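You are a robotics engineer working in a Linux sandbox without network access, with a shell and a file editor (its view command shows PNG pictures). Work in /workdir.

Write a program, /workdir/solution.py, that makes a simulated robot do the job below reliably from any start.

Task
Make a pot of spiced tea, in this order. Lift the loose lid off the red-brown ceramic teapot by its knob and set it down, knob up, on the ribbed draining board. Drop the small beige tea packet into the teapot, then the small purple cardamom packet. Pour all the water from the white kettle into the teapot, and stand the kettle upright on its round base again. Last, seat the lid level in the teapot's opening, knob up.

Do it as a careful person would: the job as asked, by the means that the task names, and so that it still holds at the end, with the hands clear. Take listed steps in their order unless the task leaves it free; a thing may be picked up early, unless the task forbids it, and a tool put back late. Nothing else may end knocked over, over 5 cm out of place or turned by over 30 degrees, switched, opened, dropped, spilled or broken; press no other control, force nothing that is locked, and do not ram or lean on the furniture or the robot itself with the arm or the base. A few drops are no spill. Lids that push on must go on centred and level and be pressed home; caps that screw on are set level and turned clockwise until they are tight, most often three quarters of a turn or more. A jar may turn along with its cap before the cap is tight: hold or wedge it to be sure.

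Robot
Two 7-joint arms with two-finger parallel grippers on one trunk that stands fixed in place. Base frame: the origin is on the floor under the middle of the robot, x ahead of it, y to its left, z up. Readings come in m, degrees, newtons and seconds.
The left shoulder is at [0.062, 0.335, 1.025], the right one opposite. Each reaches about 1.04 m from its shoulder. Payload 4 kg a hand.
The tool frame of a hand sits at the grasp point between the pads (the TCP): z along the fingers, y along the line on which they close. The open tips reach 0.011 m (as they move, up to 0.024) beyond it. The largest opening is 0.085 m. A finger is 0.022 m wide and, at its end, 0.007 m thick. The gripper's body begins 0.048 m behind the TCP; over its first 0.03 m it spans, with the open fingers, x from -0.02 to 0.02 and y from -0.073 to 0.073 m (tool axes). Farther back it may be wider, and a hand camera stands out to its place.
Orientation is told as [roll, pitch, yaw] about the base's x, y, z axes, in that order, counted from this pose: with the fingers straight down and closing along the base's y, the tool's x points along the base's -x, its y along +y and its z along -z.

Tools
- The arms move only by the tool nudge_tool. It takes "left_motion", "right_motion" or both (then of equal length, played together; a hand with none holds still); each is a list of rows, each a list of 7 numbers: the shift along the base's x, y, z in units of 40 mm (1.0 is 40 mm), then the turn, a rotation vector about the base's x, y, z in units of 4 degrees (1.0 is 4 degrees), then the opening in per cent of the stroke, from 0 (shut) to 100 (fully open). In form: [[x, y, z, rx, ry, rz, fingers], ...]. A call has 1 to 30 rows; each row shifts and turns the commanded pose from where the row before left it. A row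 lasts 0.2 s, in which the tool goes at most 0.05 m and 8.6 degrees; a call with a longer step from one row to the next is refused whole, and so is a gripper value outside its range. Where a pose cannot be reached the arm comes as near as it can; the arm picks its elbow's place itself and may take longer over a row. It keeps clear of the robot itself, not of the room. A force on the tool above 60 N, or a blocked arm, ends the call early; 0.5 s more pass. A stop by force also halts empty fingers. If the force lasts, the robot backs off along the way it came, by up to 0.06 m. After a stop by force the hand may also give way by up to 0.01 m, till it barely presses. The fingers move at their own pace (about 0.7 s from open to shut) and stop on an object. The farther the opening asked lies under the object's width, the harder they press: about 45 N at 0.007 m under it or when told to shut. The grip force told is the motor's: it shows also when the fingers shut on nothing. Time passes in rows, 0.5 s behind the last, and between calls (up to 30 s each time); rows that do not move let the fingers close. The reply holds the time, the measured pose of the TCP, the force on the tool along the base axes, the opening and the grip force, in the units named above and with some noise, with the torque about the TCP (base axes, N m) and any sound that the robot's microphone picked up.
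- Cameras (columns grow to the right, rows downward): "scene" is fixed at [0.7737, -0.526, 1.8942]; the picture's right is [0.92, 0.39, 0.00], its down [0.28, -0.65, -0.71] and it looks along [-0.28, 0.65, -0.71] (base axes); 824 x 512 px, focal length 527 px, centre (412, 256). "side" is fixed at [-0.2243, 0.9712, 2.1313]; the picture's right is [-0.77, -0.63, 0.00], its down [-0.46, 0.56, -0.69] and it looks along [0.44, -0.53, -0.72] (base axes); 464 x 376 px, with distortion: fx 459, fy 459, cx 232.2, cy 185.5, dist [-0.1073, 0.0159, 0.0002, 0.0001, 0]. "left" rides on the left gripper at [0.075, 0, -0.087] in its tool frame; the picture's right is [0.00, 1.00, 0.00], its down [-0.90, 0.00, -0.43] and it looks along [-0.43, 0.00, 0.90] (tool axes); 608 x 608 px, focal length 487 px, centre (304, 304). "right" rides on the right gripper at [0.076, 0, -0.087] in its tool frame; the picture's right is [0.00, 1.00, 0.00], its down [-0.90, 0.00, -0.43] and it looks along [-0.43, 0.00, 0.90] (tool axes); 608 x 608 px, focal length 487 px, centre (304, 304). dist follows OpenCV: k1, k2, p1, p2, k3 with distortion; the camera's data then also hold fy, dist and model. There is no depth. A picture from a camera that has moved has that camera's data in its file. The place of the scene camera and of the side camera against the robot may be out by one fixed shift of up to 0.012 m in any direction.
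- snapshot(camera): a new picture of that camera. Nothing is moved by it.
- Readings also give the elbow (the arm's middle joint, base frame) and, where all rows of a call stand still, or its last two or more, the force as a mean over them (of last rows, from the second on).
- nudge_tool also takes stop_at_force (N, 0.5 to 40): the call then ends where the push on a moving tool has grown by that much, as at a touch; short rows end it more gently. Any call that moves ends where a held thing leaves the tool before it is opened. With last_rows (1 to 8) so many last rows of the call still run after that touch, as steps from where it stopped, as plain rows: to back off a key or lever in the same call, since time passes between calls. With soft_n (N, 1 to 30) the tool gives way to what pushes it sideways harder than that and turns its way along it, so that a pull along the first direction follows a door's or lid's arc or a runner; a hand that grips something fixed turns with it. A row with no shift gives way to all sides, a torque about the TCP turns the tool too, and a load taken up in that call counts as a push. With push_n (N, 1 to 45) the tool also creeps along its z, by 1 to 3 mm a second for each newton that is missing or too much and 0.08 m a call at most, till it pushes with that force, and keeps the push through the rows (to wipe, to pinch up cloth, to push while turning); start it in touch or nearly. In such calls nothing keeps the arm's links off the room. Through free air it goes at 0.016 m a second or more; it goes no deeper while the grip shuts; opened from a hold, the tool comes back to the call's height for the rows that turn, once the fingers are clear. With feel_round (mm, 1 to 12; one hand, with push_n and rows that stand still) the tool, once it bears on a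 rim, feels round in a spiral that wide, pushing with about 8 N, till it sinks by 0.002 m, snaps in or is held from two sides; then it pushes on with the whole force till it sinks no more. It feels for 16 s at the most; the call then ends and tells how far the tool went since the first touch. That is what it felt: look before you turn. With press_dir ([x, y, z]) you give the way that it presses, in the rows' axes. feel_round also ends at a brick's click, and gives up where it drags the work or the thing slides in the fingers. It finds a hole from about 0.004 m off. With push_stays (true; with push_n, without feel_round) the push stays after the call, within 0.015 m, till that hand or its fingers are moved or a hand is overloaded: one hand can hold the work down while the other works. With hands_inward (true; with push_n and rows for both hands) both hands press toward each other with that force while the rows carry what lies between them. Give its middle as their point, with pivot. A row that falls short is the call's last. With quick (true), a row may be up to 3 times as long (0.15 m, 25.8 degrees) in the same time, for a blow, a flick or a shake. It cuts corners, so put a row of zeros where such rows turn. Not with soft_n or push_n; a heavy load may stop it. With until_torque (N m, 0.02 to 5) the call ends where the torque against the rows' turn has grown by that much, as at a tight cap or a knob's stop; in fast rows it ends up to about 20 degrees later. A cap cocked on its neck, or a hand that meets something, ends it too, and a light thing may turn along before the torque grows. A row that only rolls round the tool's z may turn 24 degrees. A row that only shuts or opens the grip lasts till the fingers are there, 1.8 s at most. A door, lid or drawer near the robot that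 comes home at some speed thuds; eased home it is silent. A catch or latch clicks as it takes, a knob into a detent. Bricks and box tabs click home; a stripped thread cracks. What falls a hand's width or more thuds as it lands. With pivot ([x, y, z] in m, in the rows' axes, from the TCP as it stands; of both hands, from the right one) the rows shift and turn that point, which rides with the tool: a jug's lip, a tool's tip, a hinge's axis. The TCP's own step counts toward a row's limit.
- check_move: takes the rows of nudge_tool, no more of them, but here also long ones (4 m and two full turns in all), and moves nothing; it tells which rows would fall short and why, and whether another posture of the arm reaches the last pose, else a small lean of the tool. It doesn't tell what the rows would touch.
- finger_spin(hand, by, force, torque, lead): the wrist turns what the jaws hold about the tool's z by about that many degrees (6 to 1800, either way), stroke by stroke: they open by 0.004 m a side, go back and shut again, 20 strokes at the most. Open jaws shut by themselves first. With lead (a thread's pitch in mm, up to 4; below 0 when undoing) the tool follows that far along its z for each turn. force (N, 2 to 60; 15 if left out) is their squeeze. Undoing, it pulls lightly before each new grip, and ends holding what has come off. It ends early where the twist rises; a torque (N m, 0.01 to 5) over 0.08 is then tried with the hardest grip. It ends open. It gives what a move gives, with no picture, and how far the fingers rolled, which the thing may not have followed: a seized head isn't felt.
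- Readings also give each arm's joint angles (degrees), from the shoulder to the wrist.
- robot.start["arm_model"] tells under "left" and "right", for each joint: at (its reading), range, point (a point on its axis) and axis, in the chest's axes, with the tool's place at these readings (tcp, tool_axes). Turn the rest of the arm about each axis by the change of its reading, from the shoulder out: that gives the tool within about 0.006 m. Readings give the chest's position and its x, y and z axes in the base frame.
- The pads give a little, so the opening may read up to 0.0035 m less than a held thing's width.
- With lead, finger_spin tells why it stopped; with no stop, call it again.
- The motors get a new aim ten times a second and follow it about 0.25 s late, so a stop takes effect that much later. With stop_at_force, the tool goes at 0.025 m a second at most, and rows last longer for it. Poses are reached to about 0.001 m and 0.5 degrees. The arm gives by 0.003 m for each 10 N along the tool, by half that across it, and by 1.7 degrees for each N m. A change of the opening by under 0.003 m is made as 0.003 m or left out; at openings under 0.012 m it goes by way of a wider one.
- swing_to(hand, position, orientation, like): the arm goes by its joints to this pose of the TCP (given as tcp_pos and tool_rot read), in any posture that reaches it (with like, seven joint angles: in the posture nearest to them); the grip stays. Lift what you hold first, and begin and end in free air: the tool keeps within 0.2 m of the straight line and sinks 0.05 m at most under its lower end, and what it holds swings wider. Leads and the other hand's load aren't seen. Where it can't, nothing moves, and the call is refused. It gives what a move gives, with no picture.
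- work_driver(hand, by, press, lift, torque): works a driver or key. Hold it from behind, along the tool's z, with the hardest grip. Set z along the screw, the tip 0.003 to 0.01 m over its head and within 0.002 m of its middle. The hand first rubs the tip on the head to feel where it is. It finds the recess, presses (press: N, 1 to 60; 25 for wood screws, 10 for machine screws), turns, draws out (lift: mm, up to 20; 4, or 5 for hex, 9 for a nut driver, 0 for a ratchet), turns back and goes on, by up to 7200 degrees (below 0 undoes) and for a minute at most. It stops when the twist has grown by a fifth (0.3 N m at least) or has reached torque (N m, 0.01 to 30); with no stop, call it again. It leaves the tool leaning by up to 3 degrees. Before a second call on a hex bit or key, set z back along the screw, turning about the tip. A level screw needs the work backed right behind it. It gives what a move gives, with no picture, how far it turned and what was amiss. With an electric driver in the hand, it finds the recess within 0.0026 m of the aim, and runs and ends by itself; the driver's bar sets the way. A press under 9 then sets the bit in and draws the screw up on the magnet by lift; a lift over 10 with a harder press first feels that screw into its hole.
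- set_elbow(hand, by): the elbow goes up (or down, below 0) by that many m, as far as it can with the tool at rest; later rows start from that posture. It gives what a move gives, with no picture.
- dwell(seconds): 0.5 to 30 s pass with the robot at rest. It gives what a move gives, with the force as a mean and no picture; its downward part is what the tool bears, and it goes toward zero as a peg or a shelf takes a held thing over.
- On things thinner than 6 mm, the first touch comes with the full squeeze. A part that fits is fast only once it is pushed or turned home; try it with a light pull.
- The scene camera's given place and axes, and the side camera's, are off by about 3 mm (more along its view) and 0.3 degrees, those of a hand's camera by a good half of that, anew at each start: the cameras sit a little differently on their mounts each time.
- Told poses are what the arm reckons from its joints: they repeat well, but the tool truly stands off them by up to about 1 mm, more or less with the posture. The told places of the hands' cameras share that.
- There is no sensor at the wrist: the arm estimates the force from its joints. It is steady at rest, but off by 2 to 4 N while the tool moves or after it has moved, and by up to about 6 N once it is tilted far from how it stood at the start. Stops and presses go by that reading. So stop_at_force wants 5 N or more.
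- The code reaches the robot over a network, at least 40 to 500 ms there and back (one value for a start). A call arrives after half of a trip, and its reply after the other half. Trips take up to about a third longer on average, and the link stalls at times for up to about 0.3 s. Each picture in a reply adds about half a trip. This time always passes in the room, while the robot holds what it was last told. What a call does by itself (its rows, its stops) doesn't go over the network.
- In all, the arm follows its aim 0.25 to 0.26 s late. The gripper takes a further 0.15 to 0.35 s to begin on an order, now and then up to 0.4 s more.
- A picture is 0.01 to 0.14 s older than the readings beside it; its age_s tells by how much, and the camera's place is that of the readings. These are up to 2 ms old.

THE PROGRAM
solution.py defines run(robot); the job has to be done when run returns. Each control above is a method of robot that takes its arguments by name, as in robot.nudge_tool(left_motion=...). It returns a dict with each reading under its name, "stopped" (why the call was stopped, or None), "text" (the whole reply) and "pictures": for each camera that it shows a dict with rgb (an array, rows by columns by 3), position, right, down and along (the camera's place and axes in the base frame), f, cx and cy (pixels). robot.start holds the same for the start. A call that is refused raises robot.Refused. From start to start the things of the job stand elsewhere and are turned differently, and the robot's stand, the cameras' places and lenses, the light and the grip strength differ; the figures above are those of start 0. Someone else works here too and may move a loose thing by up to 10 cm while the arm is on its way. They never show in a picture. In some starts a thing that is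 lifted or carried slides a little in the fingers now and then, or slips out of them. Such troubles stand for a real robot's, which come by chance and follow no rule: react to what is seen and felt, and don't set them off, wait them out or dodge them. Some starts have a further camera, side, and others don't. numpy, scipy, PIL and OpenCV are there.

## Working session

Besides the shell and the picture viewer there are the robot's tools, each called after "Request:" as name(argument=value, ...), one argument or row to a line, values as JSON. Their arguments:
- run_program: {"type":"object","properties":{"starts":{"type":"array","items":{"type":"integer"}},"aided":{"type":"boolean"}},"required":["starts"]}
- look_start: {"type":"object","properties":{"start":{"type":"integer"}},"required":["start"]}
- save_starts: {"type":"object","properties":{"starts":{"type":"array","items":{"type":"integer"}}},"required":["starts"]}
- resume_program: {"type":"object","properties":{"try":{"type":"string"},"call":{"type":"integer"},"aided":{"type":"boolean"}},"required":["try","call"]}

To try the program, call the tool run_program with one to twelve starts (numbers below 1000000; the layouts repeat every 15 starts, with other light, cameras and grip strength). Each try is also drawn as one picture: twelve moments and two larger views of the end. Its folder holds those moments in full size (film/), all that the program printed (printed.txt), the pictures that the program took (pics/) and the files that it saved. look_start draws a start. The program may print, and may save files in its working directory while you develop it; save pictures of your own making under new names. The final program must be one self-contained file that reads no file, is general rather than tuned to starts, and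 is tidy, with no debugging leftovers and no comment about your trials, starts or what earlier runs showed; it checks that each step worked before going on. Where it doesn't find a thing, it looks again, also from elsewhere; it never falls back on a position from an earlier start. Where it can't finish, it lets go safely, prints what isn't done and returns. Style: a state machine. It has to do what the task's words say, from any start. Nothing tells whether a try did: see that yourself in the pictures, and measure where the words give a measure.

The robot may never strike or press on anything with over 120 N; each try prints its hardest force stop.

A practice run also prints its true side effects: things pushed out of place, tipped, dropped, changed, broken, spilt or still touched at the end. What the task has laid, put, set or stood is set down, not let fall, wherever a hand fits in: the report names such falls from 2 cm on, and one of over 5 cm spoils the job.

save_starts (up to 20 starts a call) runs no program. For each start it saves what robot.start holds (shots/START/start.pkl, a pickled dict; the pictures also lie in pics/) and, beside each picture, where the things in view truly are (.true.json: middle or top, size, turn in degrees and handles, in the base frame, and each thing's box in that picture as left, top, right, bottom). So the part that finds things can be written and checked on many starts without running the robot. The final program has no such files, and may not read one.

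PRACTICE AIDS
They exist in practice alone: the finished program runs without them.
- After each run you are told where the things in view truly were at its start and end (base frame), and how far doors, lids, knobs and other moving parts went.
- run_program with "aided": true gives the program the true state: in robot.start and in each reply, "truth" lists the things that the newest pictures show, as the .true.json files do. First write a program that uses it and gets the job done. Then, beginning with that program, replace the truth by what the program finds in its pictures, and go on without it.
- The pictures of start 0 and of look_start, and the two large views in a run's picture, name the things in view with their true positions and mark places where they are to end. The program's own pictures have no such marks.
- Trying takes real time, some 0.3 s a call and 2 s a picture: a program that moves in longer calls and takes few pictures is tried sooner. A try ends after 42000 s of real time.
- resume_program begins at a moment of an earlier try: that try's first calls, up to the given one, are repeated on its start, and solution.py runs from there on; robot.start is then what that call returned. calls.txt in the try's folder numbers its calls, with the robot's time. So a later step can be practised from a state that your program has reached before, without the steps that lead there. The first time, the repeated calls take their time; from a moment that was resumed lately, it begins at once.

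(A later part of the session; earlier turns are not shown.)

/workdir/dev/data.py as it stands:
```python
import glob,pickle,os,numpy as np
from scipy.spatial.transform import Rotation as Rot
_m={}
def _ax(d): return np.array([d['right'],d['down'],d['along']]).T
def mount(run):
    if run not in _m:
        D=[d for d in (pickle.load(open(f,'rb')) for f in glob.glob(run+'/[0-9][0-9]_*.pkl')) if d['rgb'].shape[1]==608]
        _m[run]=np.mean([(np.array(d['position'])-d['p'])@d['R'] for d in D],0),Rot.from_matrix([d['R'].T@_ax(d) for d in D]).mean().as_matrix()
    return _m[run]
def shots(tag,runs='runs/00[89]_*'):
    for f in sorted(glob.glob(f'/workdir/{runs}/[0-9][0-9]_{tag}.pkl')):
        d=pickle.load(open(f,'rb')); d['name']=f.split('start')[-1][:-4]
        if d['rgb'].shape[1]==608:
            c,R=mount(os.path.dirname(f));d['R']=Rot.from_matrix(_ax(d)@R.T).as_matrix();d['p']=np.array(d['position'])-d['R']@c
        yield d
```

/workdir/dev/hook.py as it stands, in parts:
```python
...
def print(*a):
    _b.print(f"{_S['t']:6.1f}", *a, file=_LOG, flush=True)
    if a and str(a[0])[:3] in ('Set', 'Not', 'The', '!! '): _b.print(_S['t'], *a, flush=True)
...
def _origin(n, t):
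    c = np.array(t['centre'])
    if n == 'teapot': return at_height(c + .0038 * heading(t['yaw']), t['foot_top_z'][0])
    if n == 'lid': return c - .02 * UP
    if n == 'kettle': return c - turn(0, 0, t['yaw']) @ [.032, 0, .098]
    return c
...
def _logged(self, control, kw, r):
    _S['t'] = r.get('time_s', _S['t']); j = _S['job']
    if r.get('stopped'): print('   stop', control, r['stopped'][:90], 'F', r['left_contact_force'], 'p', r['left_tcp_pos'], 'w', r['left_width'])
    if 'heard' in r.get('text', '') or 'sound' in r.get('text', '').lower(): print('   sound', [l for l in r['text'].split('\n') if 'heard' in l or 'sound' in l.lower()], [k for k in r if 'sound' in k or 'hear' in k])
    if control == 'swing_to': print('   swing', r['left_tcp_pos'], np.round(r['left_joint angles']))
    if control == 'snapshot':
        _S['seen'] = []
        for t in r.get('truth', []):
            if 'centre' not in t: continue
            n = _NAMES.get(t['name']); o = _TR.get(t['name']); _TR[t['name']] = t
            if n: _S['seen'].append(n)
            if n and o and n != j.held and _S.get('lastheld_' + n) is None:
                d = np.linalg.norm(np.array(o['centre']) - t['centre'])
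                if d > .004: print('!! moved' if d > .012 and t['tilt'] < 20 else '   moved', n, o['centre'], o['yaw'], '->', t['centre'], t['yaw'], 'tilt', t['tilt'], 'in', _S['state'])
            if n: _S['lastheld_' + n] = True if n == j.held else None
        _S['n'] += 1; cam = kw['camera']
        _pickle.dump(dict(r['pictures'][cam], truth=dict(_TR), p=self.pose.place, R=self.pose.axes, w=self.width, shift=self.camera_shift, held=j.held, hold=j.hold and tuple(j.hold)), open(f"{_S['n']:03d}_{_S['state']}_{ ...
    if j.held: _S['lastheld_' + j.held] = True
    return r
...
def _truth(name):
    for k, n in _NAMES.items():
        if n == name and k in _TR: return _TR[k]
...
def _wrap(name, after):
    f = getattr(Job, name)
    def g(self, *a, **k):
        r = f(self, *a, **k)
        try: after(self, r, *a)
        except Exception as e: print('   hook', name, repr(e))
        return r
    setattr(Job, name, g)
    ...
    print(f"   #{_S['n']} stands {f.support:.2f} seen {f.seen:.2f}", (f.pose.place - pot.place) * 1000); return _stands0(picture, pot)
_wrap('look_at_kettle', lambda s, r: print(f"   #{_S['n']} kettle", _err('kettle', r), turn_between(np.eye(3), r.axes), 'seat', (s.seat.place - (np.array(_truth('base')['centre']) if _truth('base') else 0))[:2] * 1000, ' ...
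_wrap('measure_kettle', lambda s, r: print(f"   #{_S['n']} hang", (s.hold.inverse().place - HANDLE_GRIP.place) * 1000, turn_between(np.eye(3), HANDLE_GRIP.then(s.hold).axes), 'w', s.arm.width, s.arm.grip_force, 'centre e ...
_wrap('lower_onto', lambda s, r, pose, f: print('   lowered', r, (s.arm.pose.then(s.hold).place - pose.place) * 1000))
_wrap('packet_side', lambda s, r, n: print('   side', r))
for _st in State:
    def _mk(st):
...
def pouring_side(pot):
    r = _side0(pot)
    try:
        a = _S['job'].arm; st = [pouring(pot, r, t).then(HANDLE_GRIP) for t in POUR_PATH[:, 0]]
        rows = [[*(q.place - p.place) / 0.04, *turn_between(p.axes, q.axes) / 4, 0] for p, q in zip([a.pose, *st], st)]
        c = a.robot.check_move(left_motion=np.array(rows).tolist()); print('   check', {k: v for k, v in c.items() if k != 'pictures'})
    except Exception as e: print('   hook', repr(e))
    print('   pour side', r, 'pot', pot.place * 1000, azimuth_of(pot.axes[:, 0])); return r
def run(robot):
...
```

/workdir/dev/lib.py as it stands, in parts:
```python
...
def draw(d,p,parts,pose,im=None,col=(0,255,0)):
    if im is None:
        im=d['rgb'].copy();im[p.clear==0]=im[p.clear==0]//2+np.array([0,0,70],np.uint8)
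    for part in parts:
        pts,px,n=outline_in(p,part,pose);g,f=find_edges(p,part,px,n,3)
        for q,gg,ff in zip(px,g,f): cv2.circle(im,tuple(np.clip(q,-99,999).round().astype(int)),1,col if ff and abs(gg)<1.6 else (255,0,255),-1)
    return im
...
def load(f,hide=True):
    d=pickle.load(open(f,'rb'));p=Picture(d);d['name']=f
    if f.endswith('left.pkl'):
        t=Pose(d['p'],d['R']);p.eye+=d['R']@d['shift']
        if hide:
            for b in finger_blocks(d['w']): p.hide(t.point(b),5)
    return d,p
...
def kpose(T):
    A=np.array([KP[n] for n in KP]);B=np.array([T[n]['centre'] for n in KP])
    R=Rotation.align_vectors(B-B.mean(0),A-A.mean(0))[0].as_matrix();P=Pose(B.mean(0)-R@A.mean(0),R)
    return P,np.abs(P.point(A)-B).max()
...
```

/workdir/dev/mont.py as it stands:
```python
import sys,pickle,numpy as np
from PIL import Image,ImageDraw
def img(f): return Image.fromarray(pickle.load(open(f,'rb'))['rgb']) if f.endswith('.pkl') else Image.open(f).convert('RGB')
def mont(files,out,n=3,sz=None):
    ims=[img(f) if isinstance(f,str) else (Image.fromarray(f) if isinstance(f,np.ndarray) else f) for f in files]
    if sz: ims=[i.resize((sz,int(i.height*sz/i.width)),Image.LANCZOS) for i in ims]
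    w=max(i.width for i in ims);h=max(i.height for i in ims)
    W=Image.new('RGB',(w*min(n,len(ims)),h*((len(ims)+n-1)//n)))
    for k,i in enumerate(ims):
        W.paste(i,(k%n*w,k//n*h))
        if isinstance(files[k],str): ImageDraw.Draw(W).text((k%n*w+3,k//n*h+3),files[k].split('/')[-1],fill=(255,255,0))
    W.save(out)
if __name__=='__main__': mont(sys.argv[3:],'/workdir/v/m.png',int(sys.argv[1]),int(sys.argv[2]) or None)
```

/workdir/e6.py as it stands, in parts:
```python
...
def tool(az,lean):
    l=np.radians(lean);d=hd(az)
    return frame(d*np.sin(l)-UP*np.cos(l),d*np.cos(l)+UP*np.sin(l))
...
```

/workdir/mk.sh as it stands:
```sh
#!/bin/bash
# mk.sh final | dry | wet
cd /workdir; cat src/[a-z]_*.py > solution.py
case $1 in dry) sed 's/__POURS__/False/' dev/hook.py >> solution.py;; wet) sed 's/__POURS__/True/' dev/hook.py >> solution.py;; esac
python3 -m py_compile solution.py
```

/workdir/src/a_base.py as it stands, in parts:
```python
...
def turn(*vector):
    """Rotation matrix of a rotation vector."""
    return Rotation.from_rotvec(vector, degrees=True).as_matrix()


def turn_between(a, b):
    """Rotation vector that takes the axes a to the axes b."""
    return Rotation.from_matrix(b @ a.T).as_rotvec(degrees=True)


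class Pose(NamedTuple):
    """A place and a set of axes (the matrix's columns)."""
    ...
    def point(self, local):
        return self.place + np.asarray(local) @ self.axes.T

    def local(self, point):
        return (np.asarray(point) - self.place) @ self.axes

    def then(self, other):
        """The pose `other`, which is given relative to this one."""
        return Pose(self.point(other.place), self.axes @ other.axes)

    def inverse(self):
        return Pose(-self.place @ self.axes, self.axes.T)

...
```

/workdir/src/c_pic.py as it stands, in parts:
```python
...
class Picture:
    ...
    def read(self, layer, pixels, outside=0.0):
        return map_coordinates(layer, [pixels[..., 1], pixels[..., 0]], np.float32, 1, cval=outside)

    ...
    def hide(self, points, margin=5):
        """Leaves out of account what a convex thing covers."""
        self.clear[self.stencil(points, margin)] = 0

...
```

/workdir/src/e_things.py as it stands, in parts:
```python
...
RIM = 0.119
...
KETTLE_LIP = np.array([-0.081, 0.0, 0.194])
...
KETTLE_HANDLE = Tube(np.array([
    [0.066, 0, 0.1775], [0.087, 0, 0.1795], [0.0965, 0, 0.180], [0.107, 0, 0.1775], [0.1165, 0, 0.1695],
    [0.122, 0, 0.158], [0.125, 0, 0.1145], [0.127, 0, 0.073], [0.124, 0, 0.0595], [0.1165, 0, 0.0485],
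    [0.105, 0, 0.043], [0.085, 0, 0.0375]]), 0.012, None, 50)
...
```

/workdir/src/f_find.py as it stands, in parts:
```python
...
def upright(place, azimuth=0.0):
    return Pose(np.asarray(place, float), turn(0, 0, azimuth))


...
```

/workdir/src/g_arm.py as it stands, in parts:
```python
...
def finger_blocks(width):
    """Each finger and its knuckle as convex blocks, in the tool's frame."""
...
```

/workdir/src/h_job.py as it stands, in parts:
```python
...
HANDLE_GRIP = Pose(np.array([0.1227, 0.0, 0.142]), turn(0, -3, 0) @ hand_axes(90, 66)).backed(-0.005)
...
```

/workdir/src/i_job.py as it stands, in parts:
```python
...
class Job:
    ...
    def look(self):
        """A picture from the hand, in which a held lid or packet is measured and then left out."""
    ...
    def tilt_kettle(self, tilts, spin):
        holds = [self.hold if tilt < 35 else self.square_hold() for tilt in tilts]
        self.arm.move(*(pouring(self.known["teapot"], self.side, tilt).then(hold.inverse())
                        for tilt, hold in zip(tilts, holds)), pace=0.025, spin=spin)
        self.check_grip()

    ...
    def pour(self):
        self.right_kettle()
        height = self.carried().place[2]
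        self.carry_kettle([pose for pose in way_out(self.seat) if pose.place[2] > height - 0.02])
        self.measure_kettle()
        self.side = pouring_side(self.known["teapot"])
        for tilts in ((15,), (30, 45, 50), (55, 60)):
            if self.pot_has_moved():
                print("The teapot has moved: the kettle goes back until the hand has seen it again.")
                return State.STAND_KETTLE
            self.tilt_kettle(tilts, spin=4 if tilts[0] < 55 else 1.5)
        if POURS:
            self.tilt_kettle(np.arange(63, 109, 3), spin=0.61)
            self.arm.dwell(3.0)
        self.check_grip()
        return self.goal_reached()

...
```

Request:
run_program(
  starts=[22,33],
  aided=true,
)

```text
start 22: the program ran to its end; ended at 291 s after 165 calls; force stops 0; side effects: none; picture: runs/015_start22/film.png
truly, at the start (base frame, m): teapot lid middle [0.423, 0.358, 1.039], turned 86.0 degrees; draining board top [0.6, 0.035, 0.918], turned 0.0 degrees; assam packet middle [0.541, 0.11, 0.925], turned -43.0 degrees; teapot middle [0.423, 0.354, 0.969], turned 86.0 degrees; cardamom packet middle [0.418, 0.093, 0.925], turned -98.0 degrees; kettle middle [0.79, 0.573, 1.024], turned -60.0 degrees; tap spout middle [0.736, -0.261, 1.179], turned to 0.0 degrees (shut 0.0, open 72.0); gas hob front left knob middle [0.334, 0.615, 0.93], turned to 0.0 degrees (shut 0.0, open 160.0)
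truly, at the end (base frame, m): teapot lid middle [0.423, 0.357, 1.039], turned 82.0 degrees; draining board top [0.6, 0.035, 0.918], turned 0.0 degrees; teapot middle [0.421, 0.355, 0.969], turned 85.0 degrees; kettle middle [0.789, 0.573, 1.024], turned -59.0 degrees; gas hob front left knob middle [0.334, 0.615, 0.93], turned to 0.0 degrees (shut 0.0, open 160.0); tap spout middle [0.736, -0.261, 1.179], turned to 0.0 degrees (shut 0.0, open 72.0); gas hob back left knob middle [0.397, 0.714, 0.93], turned to 0.0 degrees (shut 0.0, open 160.0); oven temperature dial middle [0.191, 0.526, 0.812], turned to 0.0 degrees (shut 0.0, open 260.0)
truly, parts that move: tap spout turns from 0 (shut) to 72 (open) degrees: 0 at the start, 0 to 0 on the way, 0 at the end; gas hob front left knob turns from 0 (shut) to 160 (open) degrees: 0 at the start, 0 to 0 on the way, 0 at the end; gas hob back left knob turns from 0 (shut) to 160 (open) degrees: 0 at the start, 0 to 0 on the way, 0 at the end; toaster lever slides from 0 (shut) to 68 (open) mm: -0 at the start, -0 to -0 on the way, -0 at the end; toaster cancel button slides from 0 (shut) to 2 (open) mm: -0 at the start, -0 to -0 on the way, -0 at the end; kettle lid turns from 0 (shut) to 82 (open) degrees: -0 at the start, -0 to -0 on the way, -0 at the end; corner cupboard drawer slides from 0 (shut) to 390 (open) mm: 0 at the start, 0 to 0 on the way, 0 at the end; oven temperature dial turns from 0 (shut) to 260 (open) degrees: 0 at the start, 0 to 0 on the way, 0 at the end
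291.3 The tea is made.

start 33: the program ran to its end; ended at 263 s after 139 calls; force stops 0; side effects: none; picture: runs/015_start33/film.png
truly, at the start (base frame, m): teapot lid middle [0.362, 0.419, 1.039], turned -39.0 degrees; draining board top [0.5, 0.085, 0.918], turned 0.0 degrees; assam packet middle [0.614, 0.0, 0.925], turned -42.0 degrees; teapot middle [0.359, 0.421, 0.969], turned -39.0 degrees; cardamom packet middle [0.331, 0.166, 0.925], turned -10.0 degrees; kettle middle [0.69, 0.623, 1.024], turned -60.0 degrees; tap spout middle [0.636, -0.211, 1.179], turned to 0.0 degrees (shut 0.0, open 72.0); cold tap middle [0.713, -0.285, 0.966], turned to 0.0 degrees (shut 0.0, open 80.0); hot tap middle [0.713, -0.155, 0.966], turned to 0.0 degrees (shut 0.0, open 80.0); sink plug middle [0.68, -0.11, 0.933], turned 0.0 degrees
truly, at the end (base frame, m): teapot lid middle [0.359, 0.419, 1.039], turned -40.0 degrees; draining board top [0.5, 0.085, 0.918], turned 0.0 degrees; teapot middle [0.359, 0.421, 0.969], turned -39.0 degrees; kettle middle [0.69, 0.623, 1.024], turned -59.0 degrees; tap spout middle [0.636, -0.211, 1.179], turned to 0.0 degrees (shut 0.0, open 72.0); gas hob front left knob middle [0.234, 0.665, 0.93], turned to 0.0 degrees (shut 0.0, open 160.0); cold tap middle [0.713, -0.285, 0.966], turned to 0.0 degrees (shut 0.0, open 80.0); hot tap middle [0.713, -0.155, 0.966], turned to 0.0 degrees (shut 0.0, open 80.0); sink plug middle [0.68, -0.11, 0.933], turned 0.0 degrees; gas hob back left knob middle [0.297, 0.764, 0.93], turned to 0.0 degrees (shut 0.0, open 160.0)
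truly, parts that move: tap spout turns from 0 (shut) to 72 (open) degrees: 0 at the start, 0 to 0 on the way, 0 at the end; cold tap turns from 0 (shut) to 80 (open) degrees: 0 at the start, 0 to 0 on the way, 0 at the end; hot tap turns from 0 (shut) to 80 (open) degrees: 0 at the start, 0 to 0 on the way, 0 at the end; gas hob front left knob turns from 0 (shut) to 160 (open) degrees: 0 at the start, 0 to 0 on the way, 0 at the end; kettle switch turns from 0 (shut) to 14 (open) degrees: 0 at the start, 0 to 0 on the way, 0 at the end; toaster lever slides from 0 (shut) to 68 (open) mm: -0 at the start, -0 to -0 on the way, -0 at the end; kettle lid turns from 0 (shut) to 82 (open) degrees: -0 at the start, -0 to -0 on the way, -0 at the end; gas hob back left knob turns from 0 (shut) to 160 (open) degrees: 0 at the start, 0 to 0 on the way, 0 at the end
262.8 The tea is made.
```

```bash
cd /workdir; for s in 22 33; do echo == $s; grep -E "stop|moved|hook|Setb|hang|kettle|afar|lowered|stands|check " runs/015_start$s/log.txt | cut -c1-400; done
```

```text
== 22
  38.5    lowered True [-0.1 -0.3 -0.4]
  71.8    #14 stands 0.60 seen 0.48 [ 0.4 -0.8  0.6]
  82.0    #17 afar {'scene': 'new', 'side': 'new'} of 2
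 103.5    #22 stands 0.62 seen 0.46 [ 0.4 -0.6  0.6]
 113.4    #25 afar {'scene': '[-0.1  0.4]', 'side': '[0.1 0.3]'} of 2
 127.8    hook look_at_kettle AttributeError("'NoneType' object has no attribute 'place'")
 143.7    #28 hang [ 0. -0. -0.] [ 0. -0.  0.] w 0.0223 34.0 centre err [0.7 0.2 0.2]
 147.2    #29 hang [-0.2  0.6  0.7] [-0.2 -3.2  0.3] w 0.0239 33.7 centre err [0.6 0.1 0.3]
 151.7    #30 hang [-0.3 -3.1  2.4] [-2.8 -6.5 -0.9] w 0.0252 33.9 centre err [ 1.3 -0.  -0.1]
 151.7    check {'stopped': None, 'text': 'every row is in reach', 'every row is in reach': '', 'truth': [{'name': 'teapot lid', 'centre': [0.504, -0.032, 0.938], 'size': [0.086, 0.086, 0.04], 'yaw': 86.0, 'tilt': 0, 'foot_top_z': [0.918, 0.958], 'handles': [[0.504, -0.032, 0.954]]}, {'name': 'draining board', 'top': [0.6, 0.035, 0.918], 'size': [0.38, 0.33], 'yaw': 0.0}, {'name': 'teapot', 'centr
 151.7    #32 afar {'scene': '[ 0.2 -0.4]', 'side': '[-0.1 -0.1]'} of 2
 157.5    #34 afar {'scene': '[1.2 0.1]', 'side': '[1.9 2.8]'} of 2
 161.7    #36 afar {'scene': '[1.1 0.1]', 'side': '[1.5 1.8]'} of 2
 174.9    #37 hang [-4.4 -0.2 23.7] [-2.9 -2.3 -3.7] w 0.0248 34.0 centre err [ -9.2  -5.3 -12.8]
 177.4    #38 hang [-4.1 -3.9 30. ] [-2.4 -3.9 -7.2] w 0.0252 33.7 centre err [ -4.   -3.9 -18.9]
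 179.7    #39 hang [-3.2 -4.8 34.2] [-3.2 -3.9 -9.5] w 0.0252 34.2 centre err [  2.1  -1.4 -22.8]
 185.1    lowered True [-1.4 -0.2 -4.1]
 194.2    #40 kettle [ 0.  -8.9 -0.9] [ -3.7  -2.6 -68.6] seat [ 1.1 -0.7] true tilt 4
 200.8    #41 kettle [ 0.1 -8.9 -0.8] [ -3.7  -2.6 -68.6] seat [ 1.1 -0.7] true tilt 4
 216.8    #43 hang [0. 0. 0.] [-0. -0. -0.] w 0.0223 34.2 centre err [-0.8 -1.2  0.7]
 219.6    #44 hang [-1.  -0.4  0.1] [ 0.8 -3.4 -0.6] w 0.0239 33.5 centre err [-1.1 -1.1 -0.2]
 219.6    #45 hang [-0.8 -0.4 -0. ] [ 0.9 -3.4 -0.7] w 0.0239 33.5 centre err [-1.  -0.9 -0.2]
 222.6    #46 hang [-0.1  0.7  1. ] [-0.2 -4.2 -0. ] w 0.0245 33.5 centre err [-0.9 -1.5 -0.1]
 224.3    #47 hang [-0.4 -0.1  0.5] [-0.9 -4.6  0.6] w 0.0245 34.1 centre err [-0.4 -1.3  0.1]
 228.4    lowered True [0.3 1.5 2. ]
 238.5    #48 kettle [ 1.4 -2.9  0.4] [  0.1  -0.3 -59.3] seat [ 0.1 -0.7] true tilt 0
 250.4    #51 afar {'scene': '[ 0.2 -0.5]', 'side': '[0.1 0. ]'} of 2
 281.8    stop nudge_tool stopped in row 9 (left hand): the force on the tool changed by as much as was asked; the c F [2.3, 2.8, 1.0] p [0.4221, 0.357, 1.0702] w 0.0196
 281.8    lowered True [ 1.9 -0.2  0.1]
 281.8    #56 stands 0.58 seen 0.74 [1.4 1.  0.4]
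== 33
  41.4    lowered True [ 0.   0.3 -0.6]
  70.0    #14 stands 0.57 seen 0.51 [ 0.2 -0.7  0.4]
  80.1    #17 afar {'scene': 'new', 'side': 'new'} of 2
 121.8    #22 stands 0.56 seen 0.51 [ 0.  -0.5  0.3]
 131.8    #25 afar {'scene': '[-0.   0.1]', 'side': '[0.  0.1]'} of 2
 146.3    hook look_at_kettle AttributeError("'NoneType' object has no attribute 'place'")
 161.0    #28 hang [-0.  0.  0.] [ 0. -0. -0.] w 0.0224 33.7 centre err [-0.5 -0.1 -0.2]
 164.2    #29 hang [-0.8  0.7  0.6] [-0.6 -5.   0.6] w 0.0249 33.8 centre err [ 0.4 -1.1  0.8]
 168.8    #30 hang [-1.1  0.9  2.3] [-2.3 -5.6  2.2] w 0.0249 34.0 centre err [ 0.2 -0.5 -0.3]
 168.8    check {'stopped': None, 'text': 'every row is in reach', 'every row is in reach': '', 'truth': [{'name': 'teapot lid', 'centre': [0.487, 0.092, 0.938], 'size': [0.086, 0.086, 0.04], 'yaw': -40.0, 'tilt': 0, 'foot_top_z': [0.918, 0.958], 'handles': [[0.487, 0.092, 0.954]]}, {'name': 'draining board', 'top': [0.5, 0.085, 0.918], 'size': [0.38, 0.33], 'yaw': 0.0}, {'name': 'teapot', 'centre
 168.8    #32 afar {'scene': '[0.1 0.3]', 'side': '[-0.2  0.1]'} of 2
 174.7    #34 afar {'scene': '[1.1 0.1]', 'side': '[-0.1  0.2]'} of 2
 179.2    #36 afar {'scene': '[ 1.1 -0.2]', 'side': '[-0.1  0.1]'} of 2
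 191.7    #37 hang [-0.7  0.7  2.2] [-4.1 -1.4  2.8] w 0.0231 34.5 centre err [-0.5 -0.5  0.3]
 194.9    #38 hang [-0.9  0.2  3. ] [-3.4 -1.8  2.7] w 0.0235 34.0 centre err [-0.9 -1.  -0.2]
 196.3    #39 hang [-0.5  0.5  2.8] [-3.8 -1.9  3.1] w 0.0235 33.3 centre err [-0.9 -0.6  0.3]
 200.3    lowered True [ 0.7 -0.1 -0.2]
 210.3    #40 kettle [0.4 0.9 1.5] [  0.4  -0.5 -59.1] seat [-0.4  0.6] true tilt 0
 222.6    #43 afar {'scene': '[-0.1 -0. ]', 'side': '[-0.2  0.2]'} of 2
 252.9    stop nudge_tool stopped in row 10 (left hand): the force on the tool changed by as much as was asked; the  F [0.9, -1.1, -1.3] p [0.3598, 0.4191, 1.0697] w 0.0196
 252.9    lowered True [ 0.2  0.5 -0.3]
 252.9    #48 stands 0.72 seen 0.69 [2.9 0.5 0.8]
```

```bash
cd /workdir && cat > /tmp/t.py <<'E'
exec(open('/workdir/dev/lib.py').read())
ims=[]
H=KETTLE_HANDLE._replace(count=120)
for n in (28,30,37,38):
    f=glob.glob(f'runs/015_start22/0{n}_*')[0]
    d,p=load(f,False);P,res=kpose(d['truth']);T=Pose(d['p'],d['R']);h=T.inverse().then(P)
    print(n,(h.inverse().place-HANDLE_GRIP.place)*1000,turn_between(np.eye(3),HANDLE_GRIP.then(h).axes))
    for b in finger_blocks(d['w'])[2:]: p.hide(T.point(b),0)
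    ims.append(draw(d,p,[H],P))
cv2.imwrite('v/a.png',np.vstack([np.hstack(ims[:2]),np.hstack(ims[2:])])[...,::-1][::1])
E
python3 /tmp/t.py
```

```text
28 [ 0.1 -0.3  0.5] [0.1 0.2 0.7]
30 [-192.5   71.3   -8.2] [  48.1  -11.  -142.9]
37 [  0.3 -10.4   5. ] [-11.3  -5.2  -8.6]
38 [  0.1 -11.    6. ] [ -9.9  -6.1 -10.3]
```

View /workdir/v/a.png

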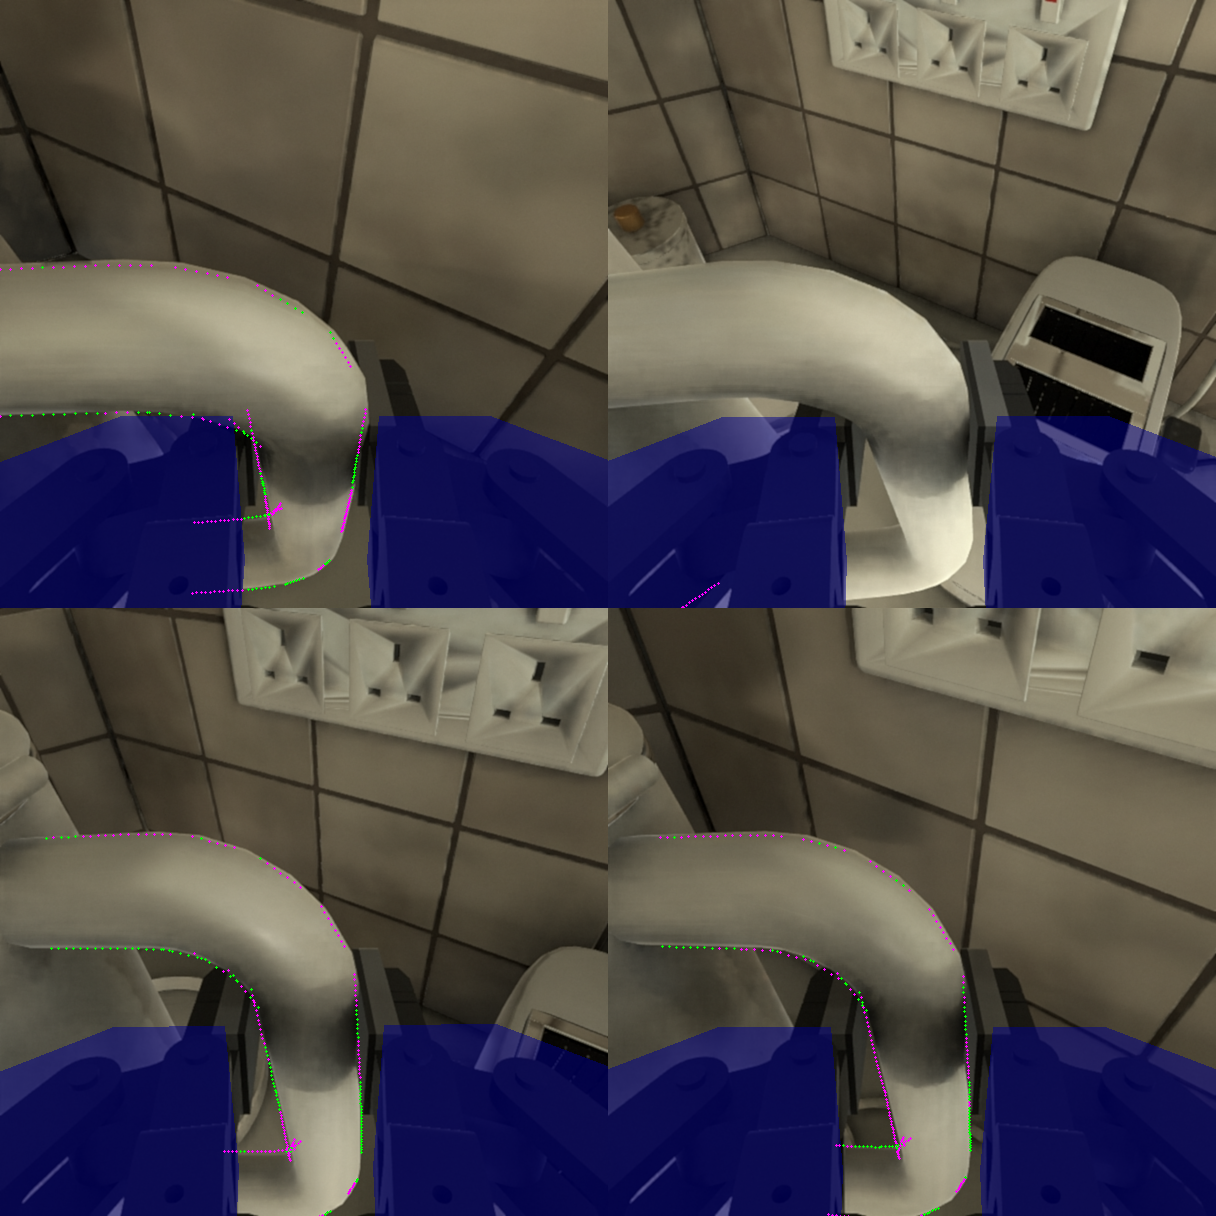

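```bash
cd /workdir && cat > /tmp/t.py <<'E'
exec(open('/workdir/dev/lib.py').read())
for f in sorted(glob.glob('runs/015_start22/0[234]*.pkl')):
    d=pickle.load(open(f,'rb'))
    if d['held']!='kettle': continue
    P,res=kpose(d['truth']);t=Pose(d['p'],d['R']);h=t.inverse().then(P)
    print(f[17:],'res %.1f'%(res*1000),'w',d['w'],'true',(h.inverse().place-HANDLE_GRIP.place)*1000,turn_between(np.eye(3),HANDLE_GRIP.then(h).axes),'lip-square',(HANDLE_GRIP.then(h).point(KETTLE_LIP)-KETTLE_LIP)*1000)
E
python3 /tmp/t.py; grep "held " runs/015_start22/log.txt | cut -c1-100; grep -m1 "check {" runs/015_start22/log.txt | grep -o "'name': '[a-z ]*'" | tr '\n' ' '
```

```text
028_grasp_kettle_left.pkl res 0.0 w 0.0223 true [ 0.1 -0.3  0.5] [0.1 0.2 0.7] lip-square [ 0.2 -2.3  0.3]
029_grasp_kettle_left.pkl res 20.5 w 0.0239 true [-6.  25.8  8.1] [  9.2  -3.3 -10.4] lip-square [  1.    4.7 -22.2]
030_pour_left.pkl res 98.1 w 0.0252 true [-192.5   71.3   -8.2] [  48.1  -11.  -142.9] lip-square [143.   74.5 -19.7]
031_pour_scene.pkl res 0.3 w 0.0252 true [-0.  -4.9  3.1] [-2.8 -5.8  0.8] lip-square [ -4.1   3.9 -24. ]
032_pour_side.pkl res 0.3 w 0.0252 true [-0.  -4.9  3.1] [-2.8 -5.8  0.8] lip-square [ -4.1   3.9 -24. ]
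033_pour_scene.pkl res 0.4 w 0.0252 true [ 0.5 -8.2  4.9] [-5.9 -4.9 -2.9] lip-square [ -3.4  22.6 -23.7]
034_pour_side.pkl res 0.6 w 0.0252 true [ 0.8 -8.3  5.2] [-5.3 -4.7 -3.1] lip-square [ -3.5  23.1 -23.2]
035_pour_scene.pkl res 0.4 w 0.0229 true [ 0.2 -9.   6.6] [-8.8 -1.  -4.5] lip-square [  0.3  31.9 -12.5]
036_pour_side.pkl res 0.3 w 0.0229 true [  0.2 -10.6   6.6] [-8.9 -0.4 -3.4] lip-square [  0.4  29.6 -10.4]
037_stand_kettle_left.pkl res 0.5 w 0.0248 true [  0.3 -10.4   5. ] [-11.3  -5.2  -8.6] lip-square [  0.   48.5 -28.7]
038_stand_kettle_left.pkl res 0.5 w 0.0252 true [  0.1 -11.    6. ] [ -9.9  -6.1 -10.3] lip-square [  1.2  53.8 -32.6]
039_stand_kettle_left.pkl res 0.5 w 0.0252 true [  1.2 -11.5   6.8] [-10.9  -5.9  -8.8] lip-square [ -0.7  49.8 -33. ]
043_grasp_kettle_left.pkl res 0.4 w 0.0223 true [ 0.4 -2.4  1.5] [-0.3  0.6  0.8] lip-square [ 0.2 -0.2  0.8]
044_grasp_kettle_left.pkl res 0.7 w 0.0239 true [-0.8 -1.8  0.7] [ 0.6 -2.9 -0.6] lip-square [ -1.7   3.5 -11.2]
045_stand_kettle_left.pkl res 0.4 w 0.0239 true [-0.5 -1.2 -0.1] [ 0.7 -3.4 -1. ] lip-square [ -2.4   4.3 -12.1]
046_stand_kettle_left.pkl res 0.5 w 0.0245 true [ 0.2 -1.2  2.1] [-0.6 -3.7  0.3] lip-square [ -3.1   0.8 -15.2]
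047_stand_kettle_left.pkl res 0.7 w 0.0245 true [ 0.  -1.9  1.7] [-1.3 -4.   1.2] lip-square [ -3.1  -1.4 -16.1]
  27.8    #6 held lid [-0.2  0.2 49.5] err [-0.  -0.3  0.6] w 0.0196 34.3
  31.9    #7 held lid [-1.4  0.1 50.1] err [-1.2 -0.5 -0. ] w 0.0196 34.1
  34.2    #8 held lid [-1.   0.2 50.7] err [-0.3 -0.4  0.6] w 0.0196 33.9
  57.6    #12 held beige [ 6.   0.1 24.8] err [-0.3 -0.4 -1.4] w 0.0497 8.9
  69.7    #13 held beige [ 6.3  1.  24.3] err [-0.5  0.3 -0.4] w 0.0497 8.3
  71.8    #14 held beige [ 6.6  1.1 23. ] err [-0.8 -0.2  1. ] w 0.0497 8.6
  97.0    #20 held purple [ 4.5  0.9 24.6] err [-0.3 -0.1 -3. ] w 0.0572 7.0
 101.2    #21 held purple [ 5.7  0.5 24. ] err [-0.5  1.1 -2.6] w 0.0572 7.1
 103.5    #22 held purple [ 6.6  0.8 25.6] err [-1.3  1.7  0.8] w 0.0572 7.0
 270.8    #54 held lid [-0.4  0.  51.8] err [-0.1 -0.8 -0.1] w 0.02 33.4
 275.7    #55 held lid [-1.   0.2 51.1] err [-0.7 -0.2  0.9] w 0.0196 33.4
 281.8    #56 held lid [-1.   0.2 51.1] err [-0.5 -0.2  0.1] w 0.0196 33.5
'name': 'teapot lid' 'name': 'draining board' 'name': 'teapot' 'name': 'kettle' 'name': 'kettle lid' 'name': 'toaster lever' 'name': 'corner socket third switch' 'name': 'kettle plug' 'name': 'toaster' 'name': 'drainer socket first switch' 'name': 'corner socket second switch' 'name': 'toaster plug' 'name': 'drainer socket second switch' 'name': 'toaster cancel button' 'name': 'corner socket first switch' 'name': 'toaster browning dial' 
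```

```bash
cd /workdir && python3 - <<'E'
p='src/i_job.py'; s=open(p).read()
s=s.replace('''            self.tilt_kettle(np.arange(63, 109, 3), spin=0.61)
''','''            for tilts in ((63, 66, 69), (72, 75), (78, 81), (84, 87), (90, 93), (96, 99, 102, 105, 108)):
                self.tilt_kettle(tilts, spin=0.61)
''')
open(p,'w').write(s)
p='dev/hook.py'; s=open(p).read()
a=s.index("    try:\n        a = _S['job'].arm"); b=s.index("    print('   pour side'")
s=s[:a]+s[b:]
s=s.replace("""'seat', (s.seat.place - (np.array(_truth('base')['centre']) if _truth('base') else 0))[:2] * 1000, ""","")
s=s.replace("truth=dict(_TR), p=","truth=dict(_TR), fresh=[t['name'] for t in r.get('truth', []) if 'centre' in t], p=")
s=s.replace("for _st in State:","""_KP = {}
def _kpoints(T):
    return {(t['name'], i): np.array(q) for t in T if t['name'] in ('kettle', 'kettle lid', 'kettle switch') and 'centre' in t for i, q in enumerate([t['centre'], *t.get('handles', [])])}
def _true_hold(T, tool):
    P = _kpoints(T); k = [t for t in T if t['name'] == 'kettle']
    if k and k[0]['tilt'] == 0 and k[0]['yaw'] == -60 and abs(k[0]['centre'][2] - 1.024) < .0015:
        K = upright(_origin('kettle', k[0]), -60); _KP.update({n: K.local(q) for n, q in P.items() if n not in _KP})
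    n = [q for q in P if q in _KP]
    if len({q[0] for q in n}) < 2 or len(n) < 3: return None
    A = np.array([_KP[q] for q in n]); B = np.array([P[q] for q in n])
    R = Rotation.align_vectors(B - B.mean(0), A - A.mean(0))[0].as_matrix()
    return tool.inverse().then(Pose(B.mean(0) - R @ A.mean(0), R))
def _hs(h):
    return 'None' if h is None else f"{(h.inverse().place - HANDLE_GRIP.place) * 1000} {turn_between(np.eye(3), HANDLE_GRIP.then(h).axes)} lip {(HANDLE_GRIP.then(h).point(KETTLE_LIP) - KETTLE_LIP) * 1000}"
def _tilted(s, r, tilts):
    if len(tilts):
        s.arm.look(); h = _S.get('hold'); lip = h and (s.arm.pose.then(h).point(KETTLE_LIP) - s.known['teapot'].point([0, 0, RIM])) @ turn(0, 0, s.side) * 1000
        print(f"   #{_S['n']} tilt {tilts[-1]} w {s.arm.width} true", _hs(h), 'lip-mouth', lip)
_wrap('tilt_kettle', _tilted)
for _st in State:""")
s=s.replace("        _S['n'] += 1; cam","        _S['hold'] = _true_hold(r.get('truth', []), self.pose)\n        _S['n'] += 1; cam")
s=s.replace("held=j.held, hold=","true_hold=_S['hold'] and tuple(_S['hold']), held=j.held, hold=")
a=s.index("_wrap('measure_kettle'"); b=s.index("\n",a)
s=s[:a]+"""_wrap('measure_kettle', lambda s, r: print(f"   #{_S['n']} hang", _hs(s.hold), 'w', s.arm.width, round(s.arm.grip_force), '| true', _hs(_S['hold'])))"""+s[b:]
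open(p,'w').write(s)
E
./mk.sh wet; python3 -c "
import pickle
d=pickle.load(open('runs/015_start22/028_grasp_kettle_left.pkl','rb')); print(d['truth']['kettle'],d['truth']['kettle lid'])"
```

```text
{'name': 'kettle', 'centre': [0.79, 0.573, 1.024], 'size': [0.219, 0.156, 0.196], 'yaw': -60.0, 'tilt': 0, 'foot_top_z': [0.926, 1.122], 'handles': [[0.837, 0.492, 1.039]]} {'name': 'kettle lid', 'centre': [0.777, 0.598, 1.125], 'handles': [[0.768, 0.612, 1.148]], 'moves': 'turns', 'axis': [0.87, 0.5, 0.0], 'pivot': [0.805, 0.547, 1.125], 'now': -0.0, 'shut_open': [0.0, 82.0]}
```

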